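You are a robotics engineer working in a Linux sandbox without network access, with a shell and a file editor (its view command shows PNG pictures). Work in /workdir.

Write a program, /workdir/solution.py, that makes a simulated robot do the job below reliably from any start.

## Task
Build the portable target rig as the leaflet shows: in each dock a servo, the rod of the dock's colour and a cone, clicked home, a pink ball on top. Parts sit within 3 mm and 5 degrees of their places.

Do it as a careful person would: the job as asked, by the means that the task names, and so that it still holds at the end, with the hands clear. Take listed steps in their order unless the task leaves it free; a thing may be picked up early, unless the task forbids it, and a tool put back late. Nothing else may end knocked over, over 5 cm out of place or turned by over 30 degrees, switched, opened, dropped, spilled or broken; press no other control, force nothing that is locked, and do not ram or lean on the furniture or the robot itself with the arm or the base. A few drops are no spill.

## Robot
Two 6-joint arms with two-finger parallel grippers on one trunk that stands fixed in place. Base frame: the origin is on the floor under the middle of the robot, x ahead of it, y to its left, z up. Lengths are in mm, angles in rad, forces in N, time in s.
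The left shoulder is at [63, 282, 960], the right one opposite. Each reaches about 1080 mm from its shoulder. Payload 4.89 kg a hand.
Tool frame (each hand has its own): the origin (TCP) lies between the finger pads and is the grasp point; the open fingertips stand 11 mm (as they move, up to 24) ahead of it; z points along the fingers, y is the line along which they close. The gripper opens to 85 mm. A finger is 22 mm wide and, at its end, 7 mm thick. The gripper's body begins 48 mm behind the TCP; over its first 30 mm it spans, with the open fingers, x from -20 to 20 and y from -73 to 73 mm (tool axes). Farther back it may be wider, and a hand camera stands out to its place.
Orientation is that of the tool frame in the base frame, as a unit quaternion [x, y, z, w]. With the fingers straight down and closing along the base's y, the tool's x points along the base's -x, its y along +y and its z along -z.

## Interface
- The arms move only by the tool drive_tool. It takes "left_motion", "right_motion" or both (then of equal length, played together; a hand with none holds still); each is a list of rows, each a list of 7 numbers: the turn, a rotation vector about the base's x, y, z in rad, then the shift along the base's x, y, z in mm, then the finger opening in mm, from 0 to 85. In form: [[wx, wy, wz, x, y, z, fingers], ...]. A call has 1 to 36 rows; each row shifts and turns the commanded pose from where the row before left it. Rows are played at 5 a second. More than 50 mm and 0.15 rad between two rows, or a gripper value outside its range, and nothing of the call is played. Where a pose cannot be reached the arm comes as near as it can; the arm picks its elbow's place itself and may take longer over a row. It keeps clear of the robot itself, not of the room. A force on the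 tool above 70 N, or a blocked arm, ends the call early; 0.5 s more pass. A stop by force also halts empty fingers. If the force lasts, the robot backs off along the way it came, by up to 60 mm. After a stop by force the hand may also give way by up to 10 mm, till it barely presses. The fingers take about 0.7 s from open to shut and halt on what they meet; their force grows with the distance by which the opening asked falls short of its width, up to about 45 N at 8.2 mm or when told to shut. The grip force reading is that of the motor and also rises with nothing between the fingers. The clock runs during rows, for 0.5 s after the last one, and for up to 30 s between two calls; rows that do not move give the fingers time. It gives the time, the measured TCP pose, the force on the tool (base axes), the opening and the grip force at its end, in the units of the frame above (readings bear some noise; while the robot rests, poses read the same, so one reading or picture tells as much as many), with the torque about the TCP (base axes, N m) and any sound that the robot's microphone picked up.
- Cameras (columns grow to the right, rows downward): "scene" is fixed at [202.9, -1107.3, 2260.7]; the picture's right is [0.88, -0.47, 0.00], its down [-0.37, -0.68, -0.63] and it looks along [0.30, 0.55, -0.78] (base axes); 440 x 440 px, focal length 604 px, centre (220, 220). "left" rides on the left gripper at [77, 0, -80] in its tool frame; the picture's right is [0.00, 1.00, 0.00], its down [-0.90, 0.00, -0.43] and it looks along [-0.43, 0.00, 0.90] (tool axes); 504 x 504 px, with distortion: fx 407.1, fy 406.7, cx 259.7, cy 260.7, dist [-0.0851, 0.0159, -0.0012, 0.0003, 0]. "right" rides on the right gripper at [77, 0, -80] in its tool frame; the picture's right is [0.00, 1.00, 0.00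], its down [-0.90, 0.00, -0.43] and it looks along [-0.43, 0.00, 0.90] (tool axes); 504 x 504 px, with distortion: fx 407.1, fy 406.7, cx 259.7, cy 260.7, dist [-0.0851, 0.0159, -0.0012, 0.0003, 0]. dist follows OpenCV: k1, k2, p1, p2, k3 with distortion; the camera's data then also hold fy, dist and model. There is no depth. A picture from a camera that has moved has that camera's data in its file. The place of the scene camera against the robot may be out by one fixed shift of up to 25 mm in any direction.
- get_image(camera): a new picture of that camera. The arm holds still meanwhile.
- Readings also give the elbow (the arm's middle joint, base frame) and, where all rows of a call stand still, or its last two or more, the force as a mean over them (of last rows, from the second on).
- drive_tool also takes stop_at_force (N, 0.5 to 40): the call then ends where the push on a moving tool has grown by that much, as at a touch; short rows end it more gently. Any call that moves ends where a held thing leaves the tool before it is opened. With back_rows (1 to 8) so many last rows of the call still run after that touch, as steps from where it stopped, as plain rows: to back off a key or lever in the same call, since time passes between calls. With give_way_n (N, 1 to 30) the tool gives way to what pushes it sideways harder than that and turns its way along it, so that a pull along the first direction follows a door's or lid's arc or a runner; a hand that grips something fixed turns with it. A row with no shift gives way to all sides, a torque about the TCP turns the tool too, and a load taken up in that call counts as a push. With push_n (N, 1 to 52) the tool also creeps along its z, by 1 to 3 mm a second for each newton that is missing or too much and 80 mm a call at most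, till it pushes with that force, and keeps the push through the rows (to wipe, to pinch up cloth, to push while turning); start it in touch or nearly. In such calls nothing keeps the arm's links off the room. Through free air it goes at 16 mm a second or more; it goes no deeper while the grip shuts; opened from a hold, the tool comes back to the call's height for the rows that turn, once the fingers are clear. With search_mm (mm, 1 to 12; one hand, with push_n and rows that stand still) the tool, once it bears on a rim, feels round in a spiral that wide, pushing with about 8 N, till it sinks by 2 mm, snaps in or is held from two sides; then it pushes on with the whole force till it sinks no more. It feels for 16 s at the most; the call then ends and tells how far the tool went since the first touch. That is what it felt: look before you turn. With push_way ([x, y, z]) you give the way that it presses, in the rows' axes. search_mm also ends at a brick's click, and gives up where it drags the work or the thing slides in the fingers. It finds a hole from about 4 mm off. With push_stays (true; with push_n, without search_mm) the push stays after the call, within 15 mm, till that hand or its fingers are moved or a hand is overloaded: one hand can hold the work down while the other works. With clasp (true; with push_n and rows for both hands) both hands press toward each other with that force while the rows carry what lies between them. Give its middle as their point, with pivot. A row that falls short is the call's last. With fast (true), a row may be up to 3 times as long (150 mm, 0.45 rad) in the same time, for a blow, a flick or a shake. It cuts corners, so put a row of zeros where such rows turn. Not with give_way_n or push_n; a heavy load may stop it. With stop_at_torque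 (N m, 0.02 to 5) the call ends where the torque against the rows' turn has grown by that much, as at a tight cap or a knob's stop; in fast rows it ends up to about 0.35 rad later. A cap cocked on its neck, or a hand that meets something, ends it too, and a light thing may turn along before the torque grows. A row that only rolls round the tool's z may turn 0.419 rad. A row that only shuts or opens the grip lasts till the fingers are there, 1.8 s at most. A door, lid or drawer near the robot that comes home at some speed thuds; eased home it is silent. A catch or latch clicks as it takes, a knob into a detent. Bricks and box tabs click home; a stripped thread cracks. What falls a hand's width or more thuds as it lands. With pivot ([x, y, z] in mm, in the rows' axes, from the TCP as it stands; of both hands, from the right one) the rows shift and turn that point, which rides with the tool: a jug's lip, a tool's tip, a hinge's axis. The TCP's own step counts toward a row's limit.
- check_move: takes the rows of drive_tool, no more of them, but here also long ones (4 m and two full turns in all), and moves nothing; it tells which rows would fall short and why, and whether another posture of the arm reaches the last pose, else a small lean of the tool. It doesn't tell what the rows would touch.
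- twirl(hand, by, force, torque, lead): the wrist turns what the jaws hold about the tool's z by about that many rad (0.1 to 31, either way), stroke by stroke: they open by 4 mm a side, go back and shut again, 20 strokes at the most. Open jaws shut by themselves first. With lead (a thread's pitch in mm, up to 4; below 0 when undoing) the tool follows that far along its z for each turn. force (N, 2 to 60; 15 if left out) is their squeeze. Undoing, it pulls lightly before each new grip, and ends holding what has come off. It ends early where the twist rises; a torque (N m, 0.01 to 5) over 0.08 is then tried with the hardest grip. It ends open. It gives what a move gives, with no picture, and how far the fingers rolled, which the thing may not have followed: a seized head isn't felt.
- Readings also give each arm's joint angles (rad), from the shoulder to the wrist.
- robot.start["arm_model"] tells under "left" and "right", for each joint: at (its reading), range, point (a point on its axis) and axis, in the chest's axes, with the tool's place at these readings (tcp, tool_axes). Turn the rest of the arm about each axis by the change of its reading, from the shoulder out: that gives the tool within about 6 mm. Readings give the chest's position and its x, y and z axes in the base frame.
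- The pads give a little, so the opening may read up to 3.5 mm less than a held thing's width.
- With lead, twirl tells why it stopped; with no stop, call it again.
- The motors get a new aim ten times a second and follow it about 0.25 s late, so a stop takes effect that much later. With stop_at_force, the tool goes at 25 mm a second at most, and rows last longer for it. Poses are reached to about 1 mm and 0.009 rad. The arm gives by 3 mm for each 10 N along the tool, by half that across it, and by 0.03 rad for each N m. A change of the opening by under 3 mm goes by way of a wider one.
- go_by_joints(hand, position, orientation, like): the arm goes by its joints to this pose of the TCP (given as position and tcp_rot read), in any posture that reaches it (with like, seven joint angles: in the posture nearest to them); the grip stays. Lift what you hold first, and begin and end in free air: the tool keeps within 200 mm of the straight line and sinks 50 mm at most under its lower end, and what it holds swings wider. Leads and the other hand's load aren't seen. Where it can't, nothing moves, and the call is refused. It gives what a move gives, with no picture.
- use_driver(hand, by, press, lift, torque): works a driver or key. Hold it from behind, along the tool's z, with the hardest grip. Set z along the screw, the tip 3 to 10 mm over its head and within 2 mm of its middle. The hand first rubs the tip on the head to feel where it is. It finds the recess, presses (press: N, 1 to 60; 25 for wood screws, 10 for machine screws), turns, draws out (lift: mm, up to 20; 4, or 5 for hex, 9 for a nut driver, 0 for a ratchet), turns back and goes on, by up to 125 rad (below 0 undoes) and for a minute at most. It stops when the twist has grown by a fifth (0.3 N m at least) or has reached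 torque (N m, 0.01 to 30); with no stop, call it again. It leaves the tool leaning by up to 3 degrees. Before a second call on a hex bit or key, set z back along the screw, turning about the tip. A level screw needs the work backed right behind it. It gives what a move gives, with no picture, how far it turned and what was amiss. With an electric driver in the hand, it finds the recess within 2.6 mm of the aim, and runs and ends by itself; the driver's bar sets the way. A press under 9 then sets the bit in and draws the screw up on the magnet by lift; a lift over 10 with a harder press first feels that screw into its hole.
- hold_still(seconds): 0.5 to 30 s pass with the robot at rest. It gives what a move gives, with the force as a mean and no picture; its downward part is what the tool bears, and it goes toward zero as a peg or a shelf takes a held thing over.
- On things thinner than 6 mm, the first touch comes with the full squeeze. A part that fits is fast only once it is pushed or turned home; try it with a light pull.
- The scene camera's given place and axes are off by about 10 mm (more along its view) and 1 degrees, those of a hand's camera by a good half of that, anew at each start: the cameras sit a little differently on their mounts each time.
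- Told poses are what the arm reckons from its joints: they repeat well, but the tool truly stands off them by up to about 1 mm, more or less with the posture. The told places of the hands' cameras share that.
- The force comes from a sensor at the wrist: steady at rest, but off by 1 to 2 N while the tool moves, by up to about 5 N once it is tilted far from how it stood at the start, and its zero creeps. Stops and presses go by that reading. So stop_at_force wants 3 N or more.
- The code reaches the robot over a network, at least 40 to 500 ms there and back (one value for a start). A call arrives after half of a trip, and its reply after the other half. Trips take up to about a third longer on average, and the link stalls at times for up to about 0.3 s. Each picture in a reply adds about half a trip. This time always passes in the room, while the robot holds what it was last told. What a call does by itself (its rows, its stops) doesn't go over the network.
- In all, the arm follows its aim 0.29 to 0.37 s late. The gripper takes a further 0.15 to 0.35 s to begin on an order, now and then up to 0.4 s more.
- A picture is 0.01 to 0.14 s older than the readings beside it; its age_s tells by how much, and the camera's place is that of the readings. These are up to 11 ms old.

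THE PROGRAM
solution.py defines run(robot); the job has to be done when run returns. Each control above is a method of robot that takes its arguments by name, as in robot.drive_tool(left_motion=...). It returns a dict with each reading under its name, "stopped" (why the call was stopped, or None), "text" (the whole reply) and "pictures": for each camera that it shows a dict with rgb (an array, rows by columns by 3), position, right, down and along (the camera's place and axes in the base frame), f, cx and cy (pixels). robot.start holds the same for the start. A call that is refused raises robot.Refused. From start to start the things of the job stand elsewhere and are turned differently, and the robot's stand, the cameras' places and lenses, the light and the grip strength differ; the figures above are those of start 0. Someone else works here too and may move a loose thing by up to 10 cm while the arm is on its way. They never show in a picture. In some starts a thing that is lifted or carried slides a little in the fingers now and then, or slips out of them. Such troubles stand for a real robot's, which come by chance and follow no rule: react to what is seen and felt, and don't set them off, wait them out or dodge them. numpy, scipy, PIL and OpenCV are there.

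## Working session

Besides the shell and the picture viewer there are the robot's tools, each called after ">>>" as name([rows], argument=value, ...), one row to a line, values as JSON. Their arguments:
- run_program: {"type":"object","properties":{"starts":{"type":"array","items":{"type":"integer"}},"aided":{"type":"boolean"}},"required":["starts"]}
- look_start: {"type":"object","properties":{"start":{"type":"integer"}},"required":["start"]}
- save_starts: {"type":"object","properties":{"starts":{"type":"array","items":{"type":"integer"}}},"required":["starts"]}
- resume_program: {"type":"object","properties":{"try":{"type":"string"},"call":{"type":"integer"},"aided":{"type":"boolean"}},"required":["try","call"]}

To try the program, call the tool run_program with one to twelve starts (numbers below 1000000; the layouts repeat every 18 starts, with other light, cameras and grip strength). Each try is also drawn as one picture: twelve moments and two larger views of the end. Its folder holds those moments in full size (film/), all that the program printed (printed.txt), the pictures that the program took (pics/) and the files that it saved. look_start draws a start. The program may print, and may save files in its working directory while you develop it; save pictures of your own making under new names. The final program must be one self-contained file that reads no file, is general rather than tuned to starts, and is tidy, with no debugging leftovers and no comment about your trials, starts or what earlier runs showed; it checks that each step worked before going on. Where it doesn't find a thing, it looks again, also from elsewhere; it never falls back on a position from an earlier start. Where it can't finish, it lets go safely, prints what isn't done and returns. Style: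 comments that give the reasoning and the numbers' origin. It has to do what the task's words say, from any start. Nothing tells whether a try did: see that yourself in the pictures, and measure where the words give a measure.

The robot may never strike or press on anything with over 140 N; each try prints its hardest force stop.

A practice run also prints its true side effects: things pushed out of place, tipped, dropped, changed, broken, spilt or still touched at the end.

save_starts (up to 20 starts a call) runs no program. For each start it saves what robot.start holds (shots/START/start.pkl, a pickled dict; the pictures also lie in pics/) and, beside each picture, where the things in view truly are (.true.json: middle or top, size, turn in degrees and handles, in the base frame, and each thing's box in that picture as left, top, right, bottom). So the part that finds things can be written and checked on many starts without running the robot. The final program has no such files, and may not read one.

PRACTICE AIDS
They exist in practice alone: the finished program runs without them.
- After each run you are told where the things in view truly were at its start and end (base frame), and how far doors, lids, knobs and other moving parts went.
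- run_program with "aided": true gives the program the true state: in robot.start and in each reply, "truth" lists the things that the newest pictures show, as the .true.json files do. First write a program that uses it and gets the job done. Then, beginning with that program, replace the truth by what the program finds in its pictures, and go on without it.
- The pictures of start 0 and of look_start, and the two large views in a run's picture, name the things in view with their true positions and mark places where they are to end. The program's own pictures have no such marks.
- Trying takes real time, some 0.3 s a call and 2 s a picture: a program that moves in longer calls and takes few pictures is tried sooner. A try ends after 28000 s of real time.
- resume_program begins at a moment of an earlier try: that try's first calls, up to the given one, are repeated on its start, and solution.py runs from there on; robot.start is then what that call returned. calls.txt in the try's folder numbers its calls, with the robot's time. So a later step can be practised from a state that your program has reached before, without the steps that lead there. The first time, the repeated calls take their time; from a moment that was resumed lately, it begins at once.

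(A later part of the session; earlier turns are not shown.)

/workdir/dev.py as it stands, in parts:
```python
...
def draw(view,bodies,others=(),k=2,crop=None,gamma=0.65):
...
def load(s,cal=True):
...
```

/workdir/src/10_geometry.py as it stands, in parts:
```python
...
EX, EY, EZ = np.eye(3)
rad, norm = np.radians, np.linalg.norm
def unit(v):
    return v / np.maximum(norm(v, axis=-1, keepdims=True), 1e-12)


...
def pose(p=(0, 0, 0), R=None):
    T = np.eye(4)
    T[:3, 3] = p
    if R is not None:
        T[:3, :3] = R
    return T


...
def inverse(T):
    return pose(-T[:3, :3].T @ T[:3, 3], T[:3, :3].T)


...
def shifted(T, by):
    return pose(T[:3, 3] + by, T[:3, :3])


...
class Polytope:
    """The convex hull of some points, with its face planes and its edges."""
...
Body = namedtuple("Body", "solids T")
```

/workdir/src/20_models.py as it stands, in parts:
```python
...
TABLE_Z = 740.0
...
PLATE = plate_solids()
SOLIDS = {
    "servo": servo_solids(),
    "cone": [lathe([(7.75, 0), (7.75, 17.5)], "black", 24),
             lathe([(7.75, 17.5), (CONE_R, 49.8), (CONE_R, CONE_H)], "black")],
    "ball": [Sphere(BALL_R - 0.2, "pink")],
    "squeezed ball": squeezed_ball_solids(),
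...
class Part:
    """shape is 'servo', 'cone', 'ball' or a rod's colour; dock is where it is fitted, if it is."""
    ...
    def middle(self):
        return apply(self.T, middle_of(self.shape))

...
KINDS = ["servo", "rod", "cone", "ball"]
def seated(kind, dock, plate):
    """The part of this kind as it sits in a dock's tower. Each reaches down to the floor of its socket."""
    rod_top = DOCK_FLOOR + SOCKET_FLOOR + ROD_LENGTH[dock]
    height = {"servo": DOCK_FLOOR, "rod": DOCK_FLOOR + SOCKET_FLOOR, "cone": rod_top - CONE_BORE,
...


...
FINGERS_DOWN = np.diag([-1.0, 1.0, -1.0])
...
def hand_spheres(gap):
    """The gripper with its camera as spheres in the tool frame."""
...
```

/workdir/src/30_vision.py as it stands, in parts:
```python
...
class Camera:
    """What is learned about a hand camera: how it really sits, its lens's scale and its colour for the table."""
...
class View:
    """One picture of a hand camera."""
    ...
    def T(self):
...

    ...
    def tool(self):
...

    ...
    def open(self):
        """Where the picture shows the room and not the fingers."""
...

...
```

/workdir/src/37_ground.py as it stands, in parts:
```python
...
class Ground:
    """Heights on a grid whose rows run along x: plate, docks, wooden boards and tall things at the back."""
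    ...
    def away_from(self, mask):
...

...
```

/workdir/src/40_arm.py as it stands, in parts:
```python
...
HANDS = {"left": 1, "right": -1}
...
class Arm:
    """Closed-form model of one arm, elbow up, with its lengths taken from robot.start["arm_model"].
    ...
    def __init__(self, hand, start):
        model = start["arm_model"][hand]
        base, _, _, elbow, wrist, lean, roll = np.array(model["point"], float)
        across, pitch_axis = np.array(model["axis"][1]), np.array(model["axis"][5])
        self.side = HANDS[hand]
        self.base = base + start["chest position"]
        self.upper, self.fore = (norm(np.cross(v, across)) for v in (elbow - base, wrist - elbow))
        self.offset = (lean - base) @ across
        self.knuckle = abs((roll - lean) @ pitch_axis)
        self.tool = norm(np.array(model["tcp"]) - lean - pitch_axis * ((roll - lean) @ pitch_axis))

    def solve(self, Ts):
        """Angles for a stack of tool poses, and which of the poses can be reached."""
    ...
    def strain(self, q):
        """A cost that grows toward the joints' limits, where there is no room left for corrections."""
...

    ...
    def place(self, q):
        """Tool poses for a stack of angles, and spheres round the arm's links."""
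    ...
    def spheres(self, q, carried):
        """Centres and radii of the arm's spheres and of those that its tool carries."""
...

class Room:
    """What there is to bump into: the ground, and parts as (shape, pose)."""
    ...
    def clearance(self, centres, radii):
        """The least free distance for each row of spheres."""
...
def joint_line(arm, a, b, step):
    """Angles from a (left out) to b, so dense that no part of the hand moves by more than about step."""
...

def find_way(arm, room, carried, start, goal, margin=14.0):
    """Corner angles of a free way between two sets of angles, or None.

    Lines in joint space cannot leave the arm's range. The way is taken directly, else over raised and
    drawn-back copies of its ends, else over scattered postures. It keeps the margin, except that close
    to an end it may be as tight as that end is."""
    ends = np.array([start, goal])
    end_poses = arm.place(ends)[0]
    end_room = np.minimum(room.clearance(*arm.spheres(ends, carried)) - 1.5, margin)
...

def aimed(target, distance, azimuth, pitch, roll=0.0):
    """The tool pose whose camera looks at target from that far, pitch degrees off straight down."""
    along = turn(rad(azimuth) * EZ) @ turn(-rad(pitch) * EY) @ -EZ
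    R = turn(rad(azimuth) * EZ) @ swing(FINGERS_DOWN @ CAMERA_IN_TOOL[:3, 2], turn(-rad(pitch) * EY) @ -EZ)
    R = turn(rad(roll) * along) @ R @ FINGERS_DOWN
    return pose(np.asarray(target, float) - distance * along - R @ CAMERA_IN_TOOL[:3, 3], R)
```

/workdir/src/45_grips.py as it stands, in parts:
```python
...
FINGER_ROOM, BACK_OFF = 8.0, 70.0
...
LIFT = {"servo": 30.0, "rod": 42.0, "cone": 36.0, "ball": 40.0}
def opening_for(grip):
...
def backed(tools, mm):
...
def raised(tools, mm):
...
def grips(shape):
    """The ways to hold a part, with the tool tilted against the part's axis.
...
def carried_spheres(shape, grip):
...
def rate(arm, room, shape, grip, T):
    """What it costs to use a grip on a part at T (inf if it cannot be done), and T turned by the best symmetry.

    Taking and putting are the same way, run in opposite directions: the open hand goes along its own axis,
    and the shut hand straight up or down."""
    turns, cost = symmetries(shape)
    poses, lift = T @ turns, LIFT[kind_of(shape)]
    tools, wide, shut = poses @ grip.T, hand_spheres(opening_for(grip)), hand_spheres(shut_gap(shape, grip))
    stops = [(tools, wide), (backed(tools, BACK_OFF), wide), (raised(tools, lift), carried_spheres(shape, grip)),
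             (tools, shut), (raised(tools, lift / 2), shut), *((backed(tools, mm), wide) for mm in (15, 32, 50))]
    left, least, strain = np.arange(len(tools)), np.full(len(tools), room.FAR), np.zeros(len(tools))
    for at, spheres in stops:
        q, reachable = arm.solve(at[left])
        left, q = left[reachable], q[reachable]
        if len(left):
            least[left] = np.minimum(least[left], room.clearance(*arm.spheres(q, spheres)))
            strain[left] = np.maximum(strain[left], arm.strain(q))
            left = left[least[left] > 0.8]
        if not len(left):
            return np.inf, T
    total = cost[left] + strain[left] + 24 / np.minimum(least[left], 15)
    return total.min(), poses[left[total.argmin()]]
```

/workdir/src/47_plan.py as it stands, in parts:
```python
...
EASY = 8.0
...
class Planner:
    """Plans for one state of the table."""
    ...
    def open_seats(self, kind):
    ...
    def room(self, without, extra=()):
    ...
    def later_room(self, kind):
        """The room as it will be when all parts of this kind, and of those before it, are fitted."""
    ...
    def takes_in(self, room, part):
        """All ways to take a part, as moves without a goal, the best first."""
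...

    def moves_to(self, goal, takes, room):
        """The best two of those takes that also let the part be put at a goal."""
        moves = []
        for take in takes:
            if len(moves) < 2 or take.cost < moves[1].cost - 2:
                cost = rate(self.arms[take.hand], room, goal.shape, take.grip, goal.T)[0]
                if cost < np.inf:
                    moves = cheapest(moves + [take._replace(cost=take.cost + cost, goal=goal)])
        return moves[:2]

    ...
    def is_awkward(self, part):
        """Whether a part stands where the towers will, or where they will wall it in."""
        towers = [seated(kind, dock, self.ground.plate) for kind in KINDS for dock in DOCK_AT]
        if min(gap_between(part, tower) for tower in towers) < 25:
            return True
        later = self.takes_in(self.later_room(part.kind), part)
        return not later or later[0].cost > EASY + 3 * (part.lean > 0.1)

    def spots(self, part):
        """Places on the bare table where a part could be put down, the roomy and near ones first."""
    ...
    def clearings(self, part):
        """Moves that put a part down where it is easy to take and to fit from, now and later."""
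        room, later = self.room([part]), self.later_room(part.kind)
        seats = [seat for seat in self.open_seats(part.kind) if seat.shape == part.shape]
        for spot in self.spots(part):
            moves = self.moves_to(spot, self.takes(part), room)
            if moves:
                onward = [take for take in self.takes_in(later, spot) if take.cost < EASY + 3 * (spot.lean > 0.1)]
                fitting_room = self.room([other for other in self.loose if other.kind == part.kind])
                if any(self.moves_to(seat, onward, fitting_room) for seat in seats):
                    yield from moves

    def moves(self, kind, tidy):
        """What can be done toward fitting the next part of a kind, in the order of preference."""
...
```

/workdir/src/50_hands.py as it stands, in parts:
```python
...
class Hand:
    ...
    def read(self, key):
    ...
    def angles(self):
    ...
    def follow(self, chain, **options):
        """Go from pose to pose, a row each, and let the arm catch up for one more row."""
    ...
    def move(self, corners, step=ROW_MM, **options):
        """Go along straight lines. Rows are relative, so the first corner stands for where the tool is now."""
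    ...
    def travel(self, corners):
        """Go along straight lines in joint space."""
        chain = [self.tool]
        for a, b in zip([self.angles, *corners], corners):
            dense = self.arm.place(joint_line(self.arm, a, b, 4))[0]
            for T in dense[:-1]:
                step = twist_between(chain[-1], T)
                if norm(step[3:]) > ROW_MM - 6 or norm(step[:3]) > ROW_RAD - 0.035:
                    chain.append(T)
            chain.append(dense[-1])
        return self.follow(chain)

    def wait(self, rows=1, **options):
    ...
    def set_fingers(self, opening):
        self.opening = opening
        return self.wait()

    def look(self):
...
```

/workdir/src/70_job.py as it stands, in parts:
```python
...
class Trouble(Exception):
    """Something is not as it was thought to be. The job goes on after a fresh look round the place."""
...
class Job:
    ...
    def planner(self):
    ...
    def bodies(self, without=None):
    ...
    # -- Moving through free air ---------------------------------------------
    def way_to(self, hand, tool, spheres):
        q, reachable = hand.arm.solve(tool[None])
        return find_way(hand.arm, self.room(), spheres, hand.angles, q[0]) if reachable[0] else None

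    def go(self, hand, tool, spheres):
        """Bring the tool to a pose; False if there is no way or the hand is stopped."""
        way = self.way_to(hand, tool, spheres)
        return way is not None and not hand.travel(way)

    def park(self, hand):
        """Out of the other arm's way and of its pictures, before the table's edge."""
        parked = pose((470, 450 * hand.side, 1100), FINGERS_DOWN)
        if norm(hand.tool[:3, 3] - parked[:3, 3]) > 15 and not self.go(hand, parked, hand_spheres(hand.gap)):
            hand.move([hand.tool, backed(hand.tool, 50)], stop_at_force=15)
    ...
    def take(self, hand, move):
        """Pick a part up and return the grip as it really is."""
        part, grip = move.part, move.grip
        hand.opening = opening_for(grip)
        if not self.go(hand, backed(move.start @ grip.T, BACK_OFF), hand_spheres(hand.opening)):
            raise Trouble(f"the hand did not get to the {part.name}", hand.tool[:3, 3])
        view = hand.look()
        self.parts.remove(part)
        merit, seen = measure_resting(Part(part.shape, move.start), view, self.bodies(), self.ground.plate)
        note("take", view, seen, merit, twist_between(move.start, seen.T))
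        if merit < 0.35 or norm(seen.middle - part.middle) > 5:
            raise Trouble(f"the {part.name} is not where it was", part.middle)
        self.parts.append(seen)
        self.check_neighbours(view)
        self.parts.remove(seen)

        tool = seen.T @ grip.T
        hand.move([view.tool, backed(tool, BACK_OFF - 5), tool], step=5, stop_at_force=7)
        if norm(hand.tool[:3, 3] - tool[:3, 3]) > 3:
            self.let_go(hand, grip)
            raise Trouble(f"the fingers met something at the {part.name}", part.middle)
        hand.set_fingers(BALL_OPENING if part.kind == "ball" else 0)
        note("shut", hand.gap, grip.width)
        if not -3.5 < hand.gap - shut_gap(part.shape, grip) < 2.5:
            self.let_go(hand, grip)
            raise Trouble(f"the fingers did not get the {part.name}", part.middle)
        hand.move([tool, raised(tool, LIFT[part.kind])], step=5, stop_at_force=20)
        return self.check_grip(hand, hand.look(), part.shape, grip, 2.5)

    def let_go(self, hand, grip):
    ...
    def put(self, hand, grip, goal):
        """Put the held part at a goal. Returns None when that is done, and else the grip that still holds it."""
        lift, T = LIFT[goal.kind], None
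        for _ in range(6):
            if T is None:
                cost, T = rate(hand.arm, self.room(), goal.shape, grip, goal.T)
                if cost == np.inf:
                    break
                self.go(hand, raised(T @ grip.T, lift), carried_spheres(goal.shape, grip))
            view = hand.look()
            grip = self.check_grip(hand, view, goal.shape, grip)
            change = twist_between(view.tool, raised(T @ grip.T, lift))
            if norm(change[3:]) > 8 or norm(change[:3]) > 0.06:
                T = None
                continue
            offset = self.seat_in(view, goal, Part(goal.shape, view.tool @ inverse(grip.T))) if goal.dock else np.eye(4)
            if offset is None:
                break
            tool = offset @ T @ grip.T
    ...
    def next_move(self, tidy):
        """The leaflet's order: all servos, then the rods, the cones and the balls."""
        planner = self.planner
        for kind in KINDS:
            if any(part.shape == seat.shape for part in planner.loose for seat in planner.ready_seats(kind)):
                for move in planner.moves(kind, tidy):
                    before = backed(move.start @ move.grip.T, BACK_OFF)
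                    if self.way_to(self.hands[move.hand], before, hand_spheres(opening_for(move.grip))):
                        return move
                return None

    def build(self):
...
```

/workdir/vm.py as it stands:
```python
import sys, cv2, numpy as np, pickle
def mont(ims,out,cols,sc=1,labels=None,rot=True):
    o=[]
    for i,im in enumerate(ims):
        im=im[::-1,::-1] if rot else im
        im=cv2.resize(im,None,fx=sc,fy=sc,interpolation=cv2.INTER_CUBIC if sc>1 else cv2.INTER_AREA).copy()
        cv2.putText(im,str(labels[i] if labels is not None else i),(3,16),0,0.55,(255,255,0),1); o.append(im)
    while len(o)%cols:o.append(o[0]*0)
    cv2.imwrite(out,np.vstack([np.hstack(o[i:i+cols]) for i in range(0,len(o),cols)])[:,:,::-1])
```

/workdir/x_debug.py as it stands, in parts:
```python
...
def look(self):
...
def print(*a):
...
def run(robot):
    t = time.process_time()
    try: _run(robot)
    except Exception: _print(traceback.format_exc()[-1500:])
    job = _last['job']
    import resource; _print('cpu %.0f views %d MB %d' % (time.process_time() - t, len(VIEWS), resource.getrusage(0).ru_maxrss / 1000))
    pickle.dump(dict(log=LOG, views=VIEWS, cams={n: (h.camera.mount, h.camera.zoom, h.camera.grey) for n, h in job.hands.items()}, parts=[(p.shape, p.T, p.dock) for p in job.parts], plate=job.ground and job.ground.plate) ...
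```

```bash
cd /workdir && for s in 0 2; do grep -n -B6 -A8 "cone is not where" runs/011_start$s/log.txt | cut -c1-200; echo; done; cat dev.py; grep -c . runs/011_start2/calls.txt; tail -5 runs/011_start2/calls.txt
```

```text
18-  72.2 found red [801.7 276.5 786.2] 0.00
19-  72.2 found yellow [791.8 345.8 796.0] 0.00
20-  72.2 found green [875.8 252.0 816.4] 0.00
21-  72.2 stock 20
22- 104.4 move left cone(746,-160,778 l0)->[732.0 472.0 768.8] cost 3.7 tilt 24 w48
23- 109.2 take #22  0.00 [0.0 0.0 -0.0 0.5 -0.3 0.3]
24: 109.2 PRINT the cone is not where it was
25- 128.1 found cone [766.9 -51.7 767.3] 69.61
26- 128.1 stock 20
27- 137.3 move left cone(766,-51,767 l69)->[732.0 472.0 768.8] cost 7.9 tilt -60 w48
28- 141.5 take #28  0.81 [-1.9 -2.5 -0.0 0.3 -0.6 -0.0]
29- 148.0 shut 48.80 48.80
30- 150.6 held #29  0.87 [-0.4 0.8 0.0 -0.7 -0.2 -2.1] 48.80
31- 157.4 held #30  0.88 [-0.3 -0.2 0.0 -0.1 -0.1 -2.4] 48.80
32- 161.8 set [-0.3 0.4 -1.0] [-0.4 0.3 -0.7]

123- 450.4 held #72  0.67 [-0.0 -0.2 0.0 -0.2 0.2 -0.6] 48.40
124- 450.4 seat #72  0.70 [0.0 0.1 -0.0 -0.2 0.0 -0.2]
125- 455.1   press [0.2 -0.9 0.5] True [0.3 0.6 1.4]
126- 458.4 after #73  0.82 [-0.0 -0.0 0.0 0.3 -0.2 -0.2]
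127- 463.5 move right cone(674,-219,768 l0)->yellow cost 3.7 tilt 24 w48
128- 466.4 take #74  0.00 [-0.0 0.0 -0.0 -11.7 -2.1 -0.5]
129: 466.4 PRINT the cone is not where it was
130- 479.4 found cone [699.7 -133.4 757.0] 70.30
131- 479.4 stock 20
132- 479.4 move right cone(1020,-473,768 l0)->yellow cost 4.0 tilt 24 w48
133- 485.6 take #80  0.88 [-0.0 -0.0 0.0 0.4 -1.1 0.0]
134- 491.9 shut 48.00 48.80
135- 494.5 held #81  0.80 [-0.8 0.2 0.0 0.4 -0.7 0.8] 48.00
136- 499.0 held #82  0.82 [-0.8 0.2 0.0 0.5 -0.7 0.8] 48.00
137- 499.0 seat #82  0.53 [0.0 0.0 0.0 -0.2 -0.4 -0.1]

import os; os.environ['OMP_NUM_THREADS']=os.environ['OPENBLAS_NUM_THREADS']='1'
import glob,pickle,time,sys,json
for _f in sorted(glob.glob('/workdir/src/*.py')): exec(compile(open(_f).read(),_f,'exec'))
from vm import mont
np.set_printoptions(precision=2,suppress=True,linewidth=170)
def draw(view,bodies,others=(),k=2,crop=None,gamma=0.65):
    im=cv2.resize((255*(view.rgb/255.)**gamma).astype(np.uint8),None,fx=k,fy=k,interpolation=cv2.INTER_CUBIC)
    for b in bodies:
        l=outline(view,b,[o for o in list(others)+list(bodies) if o.T is not b.T]+view.fingers())
        if not len(l.points): continue
        uv=view.project(apply(b.T,l.points))
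        off,st=find_edges(view,uv,l.normals,l.contrast,3)
        for p,o,s in zip(uv,off,st):
            q=np.round((p+.5)*k-.5).astype(int); im[max(q[1],0):q[1]+1+(k>1.5),max(q[0],0):q[0]+1+(k>1.5)]=(0,255,0) if abs(o)<1.3 and s>.1 else (255,0,0)
    if crop is not None:
        c,w=crop; c=np.round(view.project(c)*k).astype(int); im=cv2.copyMakeBorder(im,w,w,w,w,cv2.BORDER_CONSTANT); c=np.clip(c,0,int(504*k)-1); im=im[c[1]:c[1]+2*w,c[0]:c[0]+2*w]
    return im
from truth import truth
def load(s,cal=True):
    f=glob.glob(f'/workdir/runs/00[678]_start{s}/views.pkl')[0]
    S=pickle.load(open(f,'rb')); cams={h:Camera() for h in HANDS}
    V=[View(e['pic'],cams[e['hand']],85) for e in S]
    for v,e in zip(V,S): v.tag,v.hand=e['tag'],e['hand']
    for h in HANDS: cams[h].grey=table_colour([v for v in V if v.hand==h and v.tag=='survey'])
    cf=f'/workdir/cache/cal{s}.pkl'
    if cal and os.path.exists(cf):
        plate,ms,nd=pickle.load(open(cf,'rb'))
        for h in HANDS: cams[h].mount,cams[h].zoom=ms[h]
        for v,n in zip(V,nd): v.nudge=n
        return V,plate
    P=find_plate([v for v in V if v.hand=='left' and v.tag=='survey'])
    F=calibrate(V,P); os.makedirs('/workdir/cache',exist_ok=True)
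    pickle.dump((F.T,{h:(c.mount,c.zoom) for h,c in cams.items()},[v.nudge for v in V]),open(cf,'wb'))
    print(s,F.T[:3,3],'%.2f'%np.degrees(heading(F.T[:3,0])),'q %.2f'%F.quality,*[f'{twist_between(np.eye(4),c.mount)*[57.3,57.3,57.3,1,1,1]} {c.zoom:.4f}' for c in cams.values()])
    return V,F.T
328
324 707.5 s drive_tool
325 707.6 s get_image
326 710.2 s drive_tool
327 710.2 s get_image
328 713.6 s drive_tool
```

```bash
cd /workdir && cat tp.py && cat src/37_ground.py && ls runs/011_start0 && ls cache | head -50 | tr '\n' ' '
```

```text
from dev import *
from multiprocessing import Pool
start=pickle.load(open('shots/0/start.pkl','rb'))
arms={h:Arm(h,start) for h in HANDS}
def world(s):
    F=[Part(*e) for e in pickle.load(open(f'cache/parts{s}.pkl','rb'))]
    V,P=load(s); return Ground(V,P,F),F
def tilt(m): return int(round(np.degrees(np.arctan2(-m.grip.T[2,0],-m.grip.T[2,2]))))
def one(s):
    G,F=world(s); out=[]; t0=time.time(); tidied=False
    q={h:arms[h].solve(pose((480,440*HANDS[h],1100),FINGERS_DOWN)[None])[0][0] for h in HANDS}
    for step in range(40):
        pl=Planner(arms,G,F)
        kinds=[k for k in KINDS if pl.open_seats(k) and any(p.kind==k for p in pl.loose)]
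        if not kinds: break
        for m in pl.moves(kinds[0],not tidied):
            arm=arms[m.hand]; room=pl.room([m.part]); L=LIFT[m.part.kind]
            tool=m.start@m.grip.T; c,T=rate(arm,room,m.part.shape,m.grip,m.goal.T)
            Q=arm.solve(np.array([backed(tool,BACK_OFF),raised(tool,L),raised(T@m.grip.T,L),backed(T@m.grip.T,BACK_OFF)]))[0]
            w1=find_way(arm,pl.room([]),hand_spheres(opening_for(m.grip)),q[m.hand],Q[0])
            w2=find_way(arm,room,carried_spheres(m.part.shape,m.grip),Q[1],Q[2])
            if w1 is None or w2 is None: out.append('NOWAY%d %s %s %s'%(w1 is not None,m.part.shape,m.hand,Q[1:3])); continue
            break
        else:
            out.append('STUCK '+str([(p.shape,p.middle) for p in pl.loose if p.kind==kinds[0]])); break
        q[m.hand]=Q[3]; tidied|=bool(m.goal.dock)
        F=[p for p in F if p is not m.part]+[m.goal]
        if not m.goal.dock or m.cost>11: out.append('%s(%d,%d)>%s %.0f %s t%d w%d'%(m.part.shape,*m.part.middle[:2],m.goal.dock or '(%d,%d%s)'%(*m.goal.middle[:2],'L'*int(m.goal.lean>.3)),m.cost,m.hand[0],tilt(m),m.grip.width))
    return f'{s} {step} {time.time()-t0:.0f}s: '+'; '.join(out)
if __name__=='__main__':
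    with Pool(2) as pool:
        for r in pool.imap(one,[int(a) for a in sys.argv[1:]] or range(18)): print(r,flush=True)


# ---------------------------------------------------------------------------
# The ground: a map of the table with all that is not a part
# ---------------------------------------------------------------------------
class Ground:
    """Heights on a grid whose rows run along x: plate, docks, wooden boards and tall things at the back."""

    CELL, ORIGIN, SHAPE = 2.0, np.array([540.0, -800.0]), (360, 800)
    TALL = 340.0

    def __init__(self, views, plate, parts=()):
        self.plate = plate
        self.xy = np.indices(self.SHAPE).transpose(1, 2, 0) * self.CELL + self.ORIGIN
        clear = [view.open * (view.covered([part.body for part in parts]) < 0.05) for view in views]
        colour = self.from_above(views, clear, TABLE_Z)
        level, tinted = colour.mean(2), norm(chroma(colour), axis=2) > 0.22
        on_plate = self.seen_from(plate)
        plate_top = (np.abs(on_plate) < PLATE_HALF).all(2)

        # The floor, and the gaps to the next tables, are dark.
        grey = max(self.patches(self.opened((level > 0.65) & ~tinted, 12)), key=np.sum)
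        self.table = self.hull(grey)

        self.height = np.where(plate_top, PLATE_H, 0.0)
        for at in DOCK_AT.values():
            self.height[(np.abs(on_plate - at) < (17, 21)).all(2)] = DOCK_RIM
        self.bodies = [Body(PLATE, plate)]
        # The rod rack is 195 mm long; the two trays are 220 and 240 mm long, and lower.
        for top in (TRAY_H, RACK_H):
            colour = self.from_above(views, clear, TABLE_Z + top)
            wood = (norm(chroma(colour) - chroma(LOOKS["wood"]), axis=2) < 0.22) & (colour.max(2) > 0.4) & self.table
            for patch in self.patches(self.opened(wood, 4), 4000):
                middle, size, degrees = cv2.minAreaRect(self.xy[patch].astype(np.float32))
                if (max(size) < 210) == (top == RACK_H):
                    T, half = upright((*middle, TABLE_Z), rad(degrees)), np.array(size) / 2
                    self.bodies.append(Body([box(both(half[0]), both(half[1]), (0, top), "wood")], T))
                    self.height[(np.abs(self.seen_from(T)) < half + 1).all(2)] = top
        # What is tall spoils the estimate of the lighting, so that is made again without it.
        tall = np.zeros(self.SHAPE, bool)
        for _ in range(3):
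            shade = level / self.lighting(level, grey & ~plate_top & ~self.grown(tall, 20))
            tall = self.tall_things(shade, tinted)
        self.height[tall] = self.TALL
        self.bare = self.table & ~tinted & (self.height == 0) & (np.abs(shade - 0.95) < 0.3)
        for part in parts:
            self.height[(self.height == self.TALL) & (norm(self.xy - part.middle[:2], axis=2) < 42)] = 0
        self.steps = [(TABLE_Z + top, self.away_from(self.height >= top)) for top in np.unique(self.height)[1:]]

    def tall_things(self, shade, tinted):
        """Seen from the front, what is tall covers the table right up to the map's far border.

        The leaflet is paler than the table; other things are darker, though not as black as the parts."""
        tall = np.zeros(self.SHAPE, bool)
        for odd in (self.opened((shade > 1.15) & ~tinted, 3), self.opened((shade > 0.35) & (shade < 0.76), 20)):
            for patch in self.patches(odd & self.table & (self.height == 0), 5000):
                if patch[-40].any():
                    tall |= self.grown(np.maximum.accumulate(self.hull(patch)), 4)
        return ~self.opened(~tall, 25)

    def from_above(self, views, clear, z):
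        """The median colour that the views show at each cell, were it at height z (0 where none shows it)."""
        points = np.dstack([self.xy, np.full(self.SHAPE, z)])[::2, ::2]
        layers = []
        for view, mask in zip(views, clear):
            uv = view.project(points)
            seen = view.within(uv, 2) & (view.sample(mask, uv) > 0)
            layers.append(np.where(seen[..., None], view.sample(view.colour, uv), np.inf))
        layers = np.sort(layers, axis=0)
        median = np.take_along_axis(layers, np.isfinite(layers).sum(0, keepdims=True) // 2 % len(layers), 0)[0]
        return np.pad(cv2.resize(np.where(np.isfinite(median), median, 0).astype(np.float32), self.SHAPE[::-1]),
                      ((0, 1), (0, 1), (0, 0)), "edge")[1:, 1:]

    def lighting(self, level, mask):
        """A smooth surface through the brightness of the bare table."""
        x, y = (self.xy.transpose(2, 0, 1) - self.xy.mean((0, 1))[:, None, None]) / 500
        terms = np.stack([x ** i * y ** j for i in range(3) for j in range(4 - i)], -1)
        smooth = np.ones(self.SHAPE)
        for limit in (0.3, 0.2, 0.12, 0.08):
            use = mask & (np.abs(level / smooth - 1) < limit)
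            smooth = np.maximum(terms @ np.linalg.lstsq(terms[use][::7], level[use][::7], rcond=None)[0], 0.3)
        return smooth

    def away_from(self, mask):
        return cv2.distanceTransform((~mask).astype(np.uint8), cv2.DIST_L2, cv2.DIST_MASK_PRECISE) * self.CELL

    def grown(self, mask, mm):
        return self.away_from(mask) <= mm

    def opened(self, mask, mm):
        return self.grown(~self.grown(~mask, mm), mm)

    def patches(self, mask, least=0.0):
        """The connected pieces of a mask that cover at least so many square mm."""
        count, labels, stats, _ = cv2.connectedComponentsWithStats(mask.astype(np.uint8))
        return [labels == k for k in range(1, count) if stats[k, cv2.CC_STAT_AREA] * self.CELL ** 2 >= least]

    def hull(self, mask):
        corners = cv2.convexHull(cv2.findNonZero(mask.astype(np.uint8)))
        return cv2.fillConvexPoly(np.zeros(self.SHAPE, np.uint8), corners, 1) > 0

    def seen_from(self, T):
        return (self.xy - T[:2, 3]) @ T[:2, :2]

    def cells(self, points):
        cell = np.rint((np.asarray(points)[..., :2] - self.ORIGIN) / self.CELL).astype(int)
        return np.clip(cell[..., 0], 0, self.SHAPE[0] - 1), np.clip(cell[..., 1], 0, self.SHAPE[1] - 1)

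    def read(self, image, points):
        return image[self.cells(points)]

    def distance(self, points):
        cells, z = self.cells(points), points[..., 2]
        least = z - TABLE_Z
        for top, away in self.steps:
            beside = away[cells]
            least = np.minimum(least, np.where(beside > 0, np.hypot(beside, np.maximum(z - top, 0)), z - top))
        return least


class UnseenGround:
    """Before the first look: things may stand anywhere up to the height of the longest rod, and tall ones at the back."""

    @staticmethod
    def distance(points):
        x, z = points[..., 0], points[..., 2] - TABLE_Z
        return np.minimum(z - max(ROD_LENGTH.values()) - 10, np.hypot(np.maximum(970 - x, 0), np.maximum(z - Ground.TALL, 0)))
calls.txt
dump.pkl
film
film.png
log.txt
pics
printed.txt
solution.py
cal0.pkl cal1.pkl cal10.pkl cal11.pkl cal12.pkl cal13.pkl cal14.pkl cal15.pkl cal16.pkl cal17.pkl cal2.pkl cal3.pkl cal4.pkl cal5.pkl cal6.pkl cal7.pkl cal8.pkl cal9.pkl parts0.pkl parts1.pkl parts10.pkl parts11.pkl parts12.pkl parts13.pkl parts14.pkl parts15.pkl parts16.pkl parts17.pkl parts2.pkl parts3.pkl parts4.pkl parts5.pkl parts6.pkl parts7.pkl parts8.pkl parts9.pkl 
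```

View /workdir/runs/011_start2/film.png

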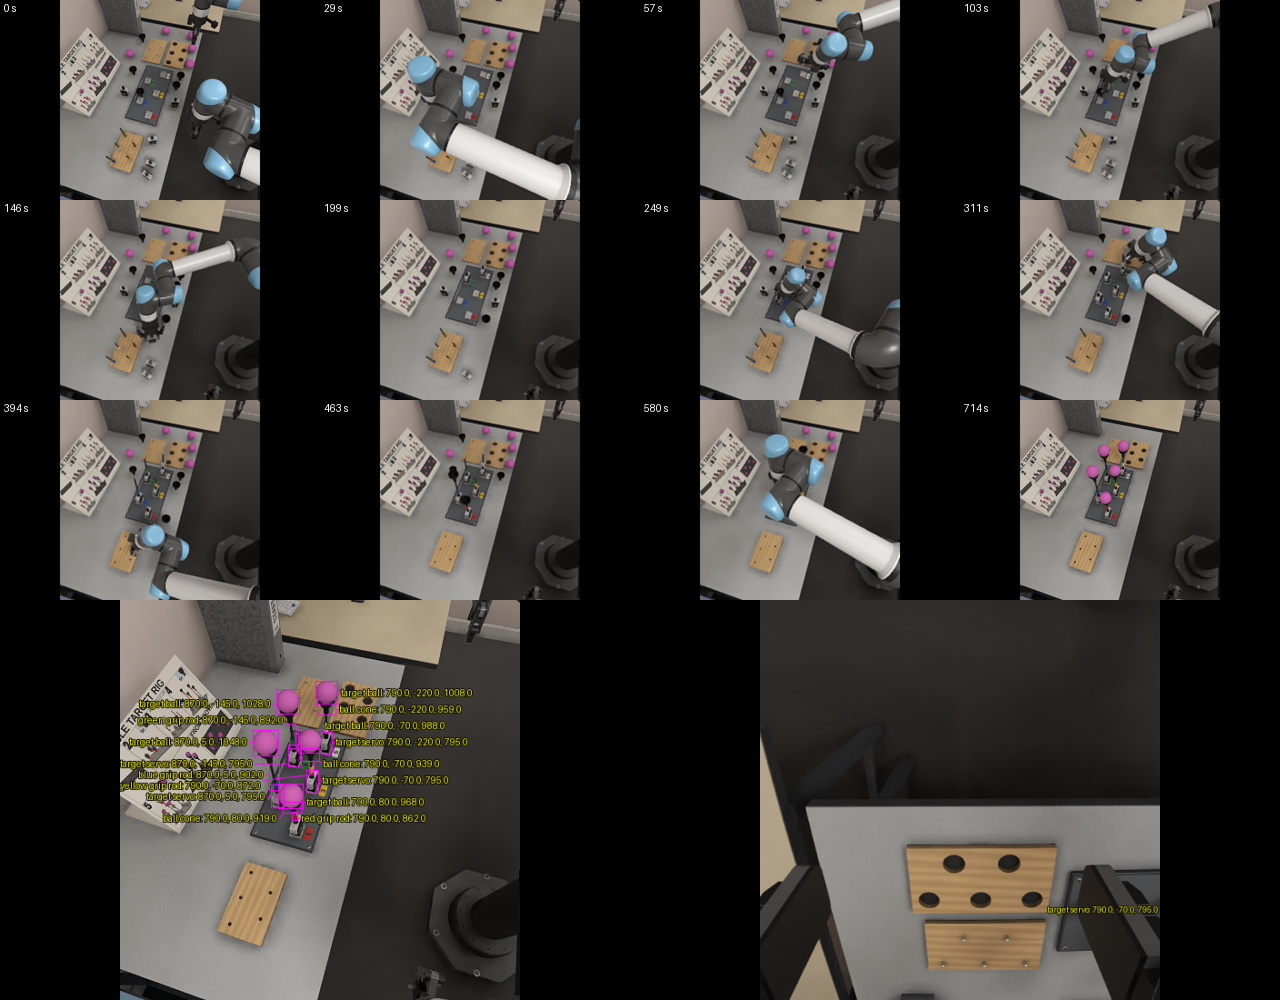

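```bash
cd /workdir && cat > rr.py <<'EOF'
from dev import *
start=pickle.load(open('shots/0/start.pkl','rb'))
arms={h:Arm(h,start) for h in HANDS}
class Run:
    def __init__(s,name):
        s.dir=glob.glob(f'/workdir/runs/{name}')[0]; s.D=pickle.load(open(s.dir+'/dump.pkl','rb'))
        s.pics=sorted(glob.glob(s.dir+'/pics/*.png'))[3:]
        s.cams={h:Camera() for h in HANDS}
        for h,(m,z,g) in s.D['cams'].items(): s.cams[h].mount,s.cams[h].zoom,s.cams[h].grey=m,z,g
        s.plate=s.D['plate']
    def view(s,n):
        p=json.load(open(s.pics[n][:-4]+'.json')); p['rgb']=cv2.imread(s.pics[n])[...,::-1].copy()
        e=s.D['views'][n]; return View(p,s.cams[e['hand']],e['gap'])
    def entries(s,n): return [e for e in s.D['log'] if e['view']==n]
    def parts(s,n): return [Part(*p) for p in s.entries(n)[0]['parts']]
    def ground(s):
        if s.D.get('ground'):
            g=Ground.__new__(Ground); g.__dict__.update(s.D['ground']); g.xy=np.indices(g.SHAPE).transpose(1,2,0)*g.CELL+g.ORIGIN
            g.bodies=[Body(PLATE,g.plate)]+[Body([Polytope(c,'wood')],T) for c,T in g.boards]
            g.steps=[(TABLE_Z+top,g.away_from(g.height>=top)) for top in np.unique(g.height)[1:]]
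            return g
        return Ground([s.view(n) for n in range(22)],s.plate,[Part(*p) for p in s.D['log'][0]['parts']])
    def show(s,ns,out,cols=4,k=1,crop=None):
        ims=[];lab=[]
        for n in ns:
            v=s.view(n); B=[Body(PLATE if sh=='plate' else SOLIDS[sh],T) for e in s.entries(n) for sh,T in e['seen']]
            ims.append(draw(v,B,k=k) if crop is None else draw(v,B,k=k,crop=(B[0].T[:3,3] if B else v.tool[:3,3],crop))); lab.append('#%d '%n+' '.join(e['tag'] for e in s.entries(n)))
        mont(ims,out,cols,1,lab)
EOF
cat > t1.py <<'EOF'
from rr import *
r=Run('011_start0'); G=r.ground(); F=r.parts(110); v=r.view(110)
print([(p.shape,p.dock) for p in F if not p.dock])
e=r.entries(110)[0]; T=e['seen'][0][1]
g=grips('ball')[0]._replace(T=inverse(T)@v.tool); arm=arms['left']; room=Room(G,F)
goal=seated('ball','white',G.plate)
c,Tg=rate(arm,room,'ball',g,goal.T); print(c)
Q,ok=arm.solve(np.array([v.tool,raised(Tg@g.T,40)])); print(Q,ok)
sp=carried_spheres('ball',g)
print(room.clearance(*arm.spheres(Q,sp)))
print(v.tool, Tg@g.T)
print(find_way(arm,room,sp,Q[0],Q[1]))
for d in ([0,0,20],[0,0,40],[0,0,90],[0,0,150],[0,0,220],[0,0,300],[-20,20,150]):
    q,ok=arm.solve(shifted(v.tool,d)[None]); print(d,q,ok,room.clearance(*arm.spheres(q,sp)))
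r.show([108,110],'/tmp/a.png')
EOF
python3 t1.py
```

```text
[]
2.874070238862067
[[-0.1   1.38  0.44  0.37 -0.77  1.06]
 [-0.54  0.94  0.55  0.42  0.01 -0.01]] [ True  True]
[ 9.59 30.  ]
[[ -0.17   0.97   0.19 978.53]
 [  0.65   0.26  -0.72  25.43]
 [ -0.74   0.    -0.67 815.1 ]
 [  0.     0.     0.     1.  ]] [[  -0.79    0.5     0.35  785.29]
 [   0.46    0.87   -0.2  -166.35]
 [  -0.41    0.     -0.91 1021.29]
 [   0.      0.      0.      1.  ]]
None
[0, 0, 20] [[-0.1   1.35  0.45  0.37 -0.77  1.06]] [ True] [8.85]
[0, 0, 40] [[-0.1   1.33  0.44  0.37 -0.77  1.06]] [ True] [9.12]
[0, 0, 90] [[-0.1   1.29  0.41  0.37 -0.77  1.06]] [ True] [18.59]
[0, 0, 150] [[-0.1   1.26  0.3   0.37 -0.77  1.06]] [ True] [-0.03]
[0, 0, 220] [[-0.1   1.32  0.    0.37 -0.77  1.06]] [False] [4.89]
[0, 0, 300] [[-0.1   1.23  0.    0.37 -0.77  1.06]] [False] [30.]
[-20, 20, 150] [[-0.08  1.12  0.58  0.35 -0.77  1.09]] [ True] [-4.86]
```

```bash
cd /workdir && python3 - <<'EOF'
import re
p='src/40_arm.py'; s=open(p).read()
a=s.index('def find_way('); b=s.index('def aimed(')
new='''class Passage:
    """The search for a free way between two sets of angles.

    Ways are lines in joint space, which cannot leave the arm's range. They keep a margin, except that
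    close to an end they may be as tight as that end is."""

    def __init__(self, arm, room, carried, start, goal):
        self.arm, self.room, self.carried, self.ends = arm, room, carried, np.array([start, goal])
        self.end_room = self.clearance(self.ends) - 1.5

    def clearance(self, q):
        return self.room.clearance(*self.arm.spheres(q, self.carried))

    def advance(self, a, b, margin):
        """How far the line from a to b is free: b itself if all of it is."""
        q = joint_line(self.arm, a, b, 0.85 * margin)
        away = np.abs(q[:, None] - self.ends).max(2) * 700
        needed = np.minimum(self.end_room + 0.1 * np.maximum(away - 25, 0), margin).min(1)
        blocked = np.flatnonzero(self.clearance(q) < needed)
        return b if not len(blocked) else q[blocked[0] - 2] if blocked[0] > 1 else a

    def plain(self, margin=14.0):
        """The corners of a way that is direct or leads over raised and drawn-back copies of its ends, or None."""
        copies = []
        for T in self.arm.place(self.ends)[0]:
            inward = unit((self.arm.base - T[:3, 3]) * (1, 1, 0))
            copies += [shifted(T, up * EZ + back * inward)
                       for up in (0, 40, 90, 150, 220, 300) for back in (0, 50, 120, 220)]
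            copies += [shifted(T, up * EZ - back * T[:3, 2]) for up in (0, 40) for back in (50, 110)]
        q, usable = self.arm.solve(np.array(copies))
        nodes = np.vstack([self.ends, q[usable & (self.clearance(q) >= margin)]])
        at = self.arm.place(nodes)[0][:, :3, 3]
        cost = norm(at[:, None] - at, axis=2) + 100 * norm(nodes[:, None] - nodes, axis=2) + 40
        nodes, checked = list(nodes), set()
        # Lazy search: take the cheapest way, check its legs, drop one that is blocked, and again.
        for _ in range(120):
            before = dijkstra(cost, indices=0, return_predecessors=True)[1]
            way = [1]
            while before[way[-1]] >= 0:
                way.append(before[way[-1]])
            if len(way) == 1:
                break
            for a, b in zip(way[1:], way):
                if (a, b) not in checked and self.advance(nodes[a], nodes[b], margin) is not nodes[b]:
                    cost[a, b] = cost[b, a] = 0
                    break
                checked.add((a, b))
            else:
                return [nodes[k] for k in way[-2::-1]]
        return None

    def winding(self, margin):
        """The corners of a way out of a pocket, or None: two random trees grow from the ends until they meet."""
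        random, spread = np.random.default_rng(0), np.array([0.1, 0.15, 0.3, 0.25, 0.25, 0.4])
        trees = [[[end]] for end in self.ends]

        def nearest(tree, q):
            return tree[norm(([branch[-1] for branch in tree] - q) / spread, axis=1).argmin()]

        for k in range(500):
            tree, other = trees[k % 2], trees[1 - k % 2]
            aim = np.clip(tree[random.integers(len(tree))][-1] + spread * random.normal(size=6), Arm.LOW, Arm.HIGH)
            branch = nearest(tree, aim)
            tip = self.advance(branch[-1], aim, margin)
            if tip is not branch[-1]:
                tree.append(branch + [tip])
                mate = nearest(other, tip)
                if self.advance(mate[-1], tip, margin) is tip:
                    return self.straightened((tree[-1] + mate[::-1])[::-1 if k % 2 else 1], margin)
        return None

    def straightened(self, way, margin):
        corners, at = [], 0
        while at < len(way) - 1:
            at = next((k for k in range(len(way) - 1, at + 1, -1) if self.advance(way[at], way[k], margin) is way[k]), at + 1)
            corners.append(way[at])
        return corners

    def any(self):
        return self.plain() or self.winding(14.0) or self.winding(8.0)


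'''
s=s[:a]+new+s[b:]
open(p,'w').write(s)
EOF
cat > t1.py <<'EOF'
from rr import *
r=Run('011_start0'); G=r.ground(); F=r.parts(110); v=r.view(110)
e=r.entries(110)[0]; T=e['seen'][0][1]
g=grips('ball')[0]._replace(T=inverse(T)@v.tool); arm=arms['left']; room=Room(G,F)
goal=seated('ball','white',G.plate)
c,Tg=rate(arm,room,'ball',g,goal.T); print(c)
Q,ok=arm.solve(np.array([v.tool,raised(Tg@g.T,40)])); print(Q,ok)
sp=carried_spheres('ball',g)
P=Passage(arm,room,sp,*Q)
for f in (P.plain,lambda:P.winding(14.),lambda:P.winding(8.)):
    t=time.time(); w=f(); print(w and np.array(w),time.time()-t)
    if w: print([P.clearance(joint_line(arm,a,b,2)).min() for a,b in zip([Q[0]]+w,w)])
EOF
python3 t1.py
```

```text
2.874070238862067
[[-0.1   1.38  0.44  0.37 -0.77  1.06]
 [-0.54  0.94  0.55  0.42  0.01 -0.01]] [ True  True]
None 0.46956610679626465
[[ 0.14  1.    0.68  0.86 -1.13  1.32]
 [ 0.29  0.99  0.43  1.24 -1.15  2.17]
 [-0.45  1.11  0.34  0.83 -0.34 -0.27]
 [-0.54  0.94  0.55  0.42  0.01 -0.01]] 0.23174619674682617
[np.float64(9.858838677735697), np.float64(30.0), np.float64(30.0), np.float64(30.0)]
[[ 0.15  0.98  0.24  0.42 -1.05  1.  ]
 [-0.44  1.12  0.32  0.8  -0.36 -0.27]
 [-0.54  0.94  0.55  0.42  0.01 -0.01]] 0.26372694969177246
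[np.float64(9.614217981476159), np.float64(30.0), np.float64(30.0)]
```

```bash
cd /workdir && python3 - <<'EOF'
def rep(p,a,b,n=1):
    s=open(p).read(); assert s.count(a)>=1,(p,a); open(p,'w').write(s.replace(a,b))
rep('src/40_arm.py','''        self.side = HANDS[hand]
''','''        # Out of the other arm's way and of its pictures, before the table's edge.
        self.parked = pose((470, 450 * HANDS[hand], 1100), FINGERS_DOWN)
        self.mishaps = []
''')
rep('src/40_arm.py','''    @staticmethod
    def axes(plane):''','''    def bad_luck(self, Ts):
        """A cost for tool poses like those in which a grip has failed before, so that another is tried."""
        cost = np.zeros(len(Ts))
        for T in self.mishaps:
            alike = (Ts[:, :3, :3] * T[:3, :3]).sum((1, 2)) > 1 + 2 * np.cos(0.45)
            cost += 4 * (alike & (norm(Ts[:, :3, 3] - T[:3, 3], axis=1) < 25))
        return cost

    @staticmethod
    def axes(plane):''')
rep('src/40_arm.py','''    def __init__(self, arm, room, carried, start, goal):
        self.arm, self.room, self.carried, self.ends = arm, room, carried, np.array([start, goal])
        self.end_room''','''    def __init__(self, arm, room, carried, start, goal):
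        self.arm, self.room, self.carried = arm, room, carried
        self.ends = arm.solve(np.array([start, goal]))[0]
        self.end_room''')
rep('src/40_arm.py','''"""The search for a free way between two sets of angles.''','''"""The search for a free way between two tool poses.''')
rep('src/45_grips.py','''cost[left] + strain[left] + 24''','''cost[left] + strain[left] + arm.bad_luck(tools[left]) + 24''')
rep('src/47_plan.py','''        later = self.takes_in(self.later_room(part.kind), part)
        return not later or later[0].cost > EASY + 3 * (part.lean > 0.1)
''','''        return not self.easy_takes(self.later_room(part.kind), part)
''')
rep('src/47_plan.py','''    def moves_to(self, goal''','''    def easy_takes(self, room, part):
        """The takes that are not cramped, provided that there is a plain way to the best of them."""
        takes = [take for take in self.takes_in(room, part) if take.cost < EASY + 3 * (part.lean > 0.1)]
        for take in takes[:1]:
            arm, lifted = self.arms[take.hand], raised(take.start @ take.grip.T, LIFT[part.kind])
            if not Passage(arm, room, carried_spheres(part.shape, take.grip), lifted, arm.parked).plain():
                return []
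        return takes

    def has_way(self, move, now):
        """Whether the hand can get from where it is now to the part, and with it to the goal."""
        arm, shape, grip, room = self.arms[move.hand], move.part.shape, move.grip, self.room([move.part])
        taking, putting = move.start @ grip.T, rate(arm, room, shape, grip, move.goal.T)[1] @ grip.T
        lift = LIFT[move.part.kind]
        return bool(Passage(arm, self.room([]), hand_spheres(opening_for(grip)), now, backed(taking, BACK_OFF)).any()
                    and Passage(arm, room, carried_spheres(shape, grip), raised(taking, lift), raised(putting, lift)).any())

    def moves_to(self, goal''')
rep('src/47_plan.py','''                onward = [take for take in self.takes_in(later, spot) if take.cost < EASY + 3 * (spot.lean > 0.1)]
''','''                onward = self.easy_takes(later, spot)
''')
rep('src/70_job.py','''    def way_to(self, hand, tool, spheres):
        q, reachable = hand.arm.solve(tool[None])
        return find_way(hand.arm, self.room(), spheres, hand.angles, q[0]) if reachable[0] else None

    def go(self, hand, tool, spheres):
        """Bring the tool to a pose; False if there is no way or the hand is stopped."""
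        way = self.way_to(hand, tool, spheres)
        return way is not None and not hand.travel(way)

    def park(self, hand):
        """Out of the other arm's way and of its pictures, before the table's edge."""
        parked = pose((470, 450 * hand.side, 1100), FINGERS_DOWN)
''','''    def go(self, hand, tool, spheres):
        """Bring the tool to a pose; False if there is no way or the hand does not get there."""
        way = Passage(hand.arm, self.room(), spheres, hand.tool, tool).any()
        return bool(way) and not hand.travel(way) and norm(hand.tool[:3, 3] - tool[:3, 3]) < 4

    def park(self, hand):
        parked = hand.arm.parked
''')
rep('src/70_job.py','''                for move in planner.moves(kind, tidy):
                    before = backed(move.start @ move.grip.T, BACK_OFF)
                    if self.way_to(self.hands[move.hand], before, hand_spheres(opening_for(move.grip))):
                        return move
                return None
''','''                return next((move for move in planner.moves(kind, tidy)
                             if planner.has_way(move, self.hands[move.hand].tool)), None)
''')
rep('src/70_job.py','''            self.let_go(hand, grip)
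            raise Trouble(f"the fingers met''','''            hand.arm.mishaps.append(tool)
            self.let_go(hand, grip)
            raise Trouble(f"the fingers met''')
rep('src/70_job.py','''            self.let_go(hand, grip)
            raise Trouble(f"the fingers did not''','''            hand.arm.mishaps.append(tool)
            self.let_go(hand, grip)
            raise Trouble(f"the fingers did not''')
rep('src/70_job.py','''                self.go(hand, raised(T @ grip.T, lift), carried_spheres(goal.shape, grip))
            view = hand.look()
''','''                self.go(hand, raised(T @ grip.T, lift), carried_spheres(goal.shape, grip))
            view = hand.look()
''')
rep('src/50_hands.py','''            chain.append(dense[-1])
        return self.follow(chain)
''','''            # The arm lags by a third of a second, and would cut the corner without a pause there.
            chain += [dense[-1]] * 2
        return self.follow(chain[:-1])
''')
rep('src/50_hands.py','''        self.opening = opening
        return self.wait()
''','''        """Move the fingers and wait until they rest: they may begin up to 0.75 s late, and creep into foam."""
        self.opening = opening
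        self.wait(2)
        for _ in range(5):
            before = self.gap
            if abs(before - opening) < 1 or (self.wait() is None and abs(self.gap - before) < 0.5):
                break
''')
rep('x_debug.py',"plate=job.ground and job.ground.plate), open","plate=job.ground and job.ground.plate, ground=job.ground and dict(plate=job.ground.plate, table=job.ground.table, bare=job.ground.bare, height=job.ground.height.astype(np.float32), boards=[(b.solids[0].corners, b.T) for b in job.ground.bodies[1:]])), open")
EOF
cat > tp.py <<'EOF'
from dev import *
from multiprocessing import Pool
start=pickle.load(open('shots/0/start.pkl','rb'))
arms={h:Arm(h,start) for h in HANDS}
def world(s):
    F=[Part(*e) for e in pickle.load(open(f'cache/parts{s}.pkl','rb'))]
    V,P=load(s); return Ground(V,P,F),F
def tilt(m): return int(round(np.degrees(np.arctan2(-m.grip.T[2,0],-m.grip.T[2,2]))))
def one(s):
    G,F=world(s); out=[]; t0=time.time(); tidied=False
    q={h:arms[h].parked for h in HANDS}
    for step in range(40):
        pl=Planner(arms,G,F)
        kinds=[k for k in KINDS if pl.open_seats(k) and any(p.kind==k for p in pl.loose)]
        if not kinds: break
        for m in pl.moves(kinds[0],not tidied):
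            if not pl.has_way(m,q[m.hand]): out.append('NOWAY %s %s'%(m.part.shape,m.hand)); continue
            break
        else:
            out.append('STUCK '+str([(p.shape,p.middle) for p in pl.loose if p.kind==kinds[0]])); break
        c,T=rate(arms[m.hand],pl.room([m.part]),m.part.shape,m.grip,m.goal.T)
        q={h:arms[h].parked for h in HANDS}; q[m.hand]=backed(T@m.grip.T,BACK_OFF); tidied|=bool(m.goal.dock)
        F=[p for p in F if p is not m.part]+[m.goal]
        if not m.goal.dock or m.cost>11: out.append('%s(%d,%d)>%s %.0f %s t%d w%d'%(m.part.shape,*m.part.middle[:2],m.goal.dock or '(%d,%d%s)'%(*m.goal.middle[:2],'L'*int(m.goal.lean>.3)),m.cost,m.hand[0],tilt(m),m.grip.width))
    return f'{s} {step} {time.time()-t0:.0f}s: '+'; '.join(out)
if __name__=='__main__':
    with Pool(2) as pool:
        for r in pool.imap(one,[int(a) for a in sys.argv[1:]] or range(18)): print(r,flush=True)
EOF
python3 build.py x_debug.py && time python3 tp.py 0 1 3 5
```

```text
2015 lines
0 21 38s: cone(746,-160)>(732,472) 4 l t24 w48; ball(979,19)>white 15 l t0 w58
1 22 42s: cone(827,-68)>(708,256) 4 l t24 w48; cone(829,-150)>(684,-8) 4 l t24 w48
3 22 36s: ball(973,53)>(684,88) 5 l t0 w58; cone(811,-41)>(732,616) 4 l t24 w48
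5 22 33s: cone(952,62)>(708,568L) 11 l t90 w48; cone(830,98)>(660,112) 4 l t24 w48; ball(739,-263)>green 12 r t0 w58
real	1m18.770s
user	2m15.989s
sys	0m0.399s
```

```bash
cd /workdir && cat > t1.py <<'EOF'
from tp import *
G,F=world(0); pl=Planner(arms,G,F)
b=[p for p in F if p.kind=='ball' and p.middle[0]>950 and p.middle[1]>0][0]
print(pl.is_awkward(b),[(m.hand,m.cost) for m in pl.takes(b)],[(m.hand,m.cost) for m in pl.takes_in(pl.later_room('ball'),b)])
print([(m.hand,m.cost,m.goal.middle) for m in itertools.islice(pl.clearings(b),3)])
print([s.middle for s in pl.spots(b)])
print([(p.shape,p.middle) for p in F])
EOF
python3 t1.py
```

```text
False [('left', np.float64(3.479090266375347)), ('right', np.float64(4.105080847817215))] [('left', np.float64(7.205713091942488))]
[('left', np.float64(5.396167637203334), array([732., 472., 769.])), ('left', np.float64(5.399507715258486), array([684., 520., 769.])), ('left', np.float64(5.397121093554342), array([780., 520., 769.]))]
[array([732., 472., 769.]), array([684., 520., 769.]), array([780., 520., 769.]), array([684., 424., 769.]), array([852., 520., 769.]), array([708., 232., 769.]), array([ 852., -560.,  769.]), array([684., -56., 769.]), array([996., 232., 769.]), array([996., -80., 769.]), array([924., 496., 769.]), array([972., 376., 769.]), array([972., 448., 769.]), array([972., 304., 769.]), array([ 924., -560.,  769.]), array([996., 520., 769.]), array([1044.,  -32.,  769.]), array([1044.,  472.,  769.]), array([804., 448., 769.]), array([ 996., -560.,  769.])]
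[('cone', array([ 912.95, -267.15,  778.27])), ('ball', array([ 642.84, -397.41,  768.38])), ('ball', array([ 718.09, -555.06,  768.75])), ('cone', array([1049.61, -337.3 ,  768.64])), ('cone', array([ 666.66, -139.64,  768.73])), ('ball', array([979.87,  19.47, 769.18])), ('cone', array([ 893.48, -191.78,  778.58])), ('ball', array([ 661.63, -288.46,  767.47])), ('ball', array([1003.26, -187.75,  768.83])), ('cone', array([ 746.94, -160.28,  778.51])), ('servo', array([1092.67,  351.13,  782.25])), ('servo', array([712.37, 320.28, 781.39])), ('servo', array([1010.14,  111.79,  782.28])), ('white', array([866.42, 321.43, 805.45])), ('servo', array([673.24, 158.68, 781.88])), ('servo', array([657.8 ,  21.84, 781.88])), ('blue', array([855.95, 390.78, 825.89])), ('green', array([875.67, 252.06, 816.44])), ('yellow', array([791.81, 346.07, 795.67])), ('red', array([801.72, 276.69, 785.94]))]
```

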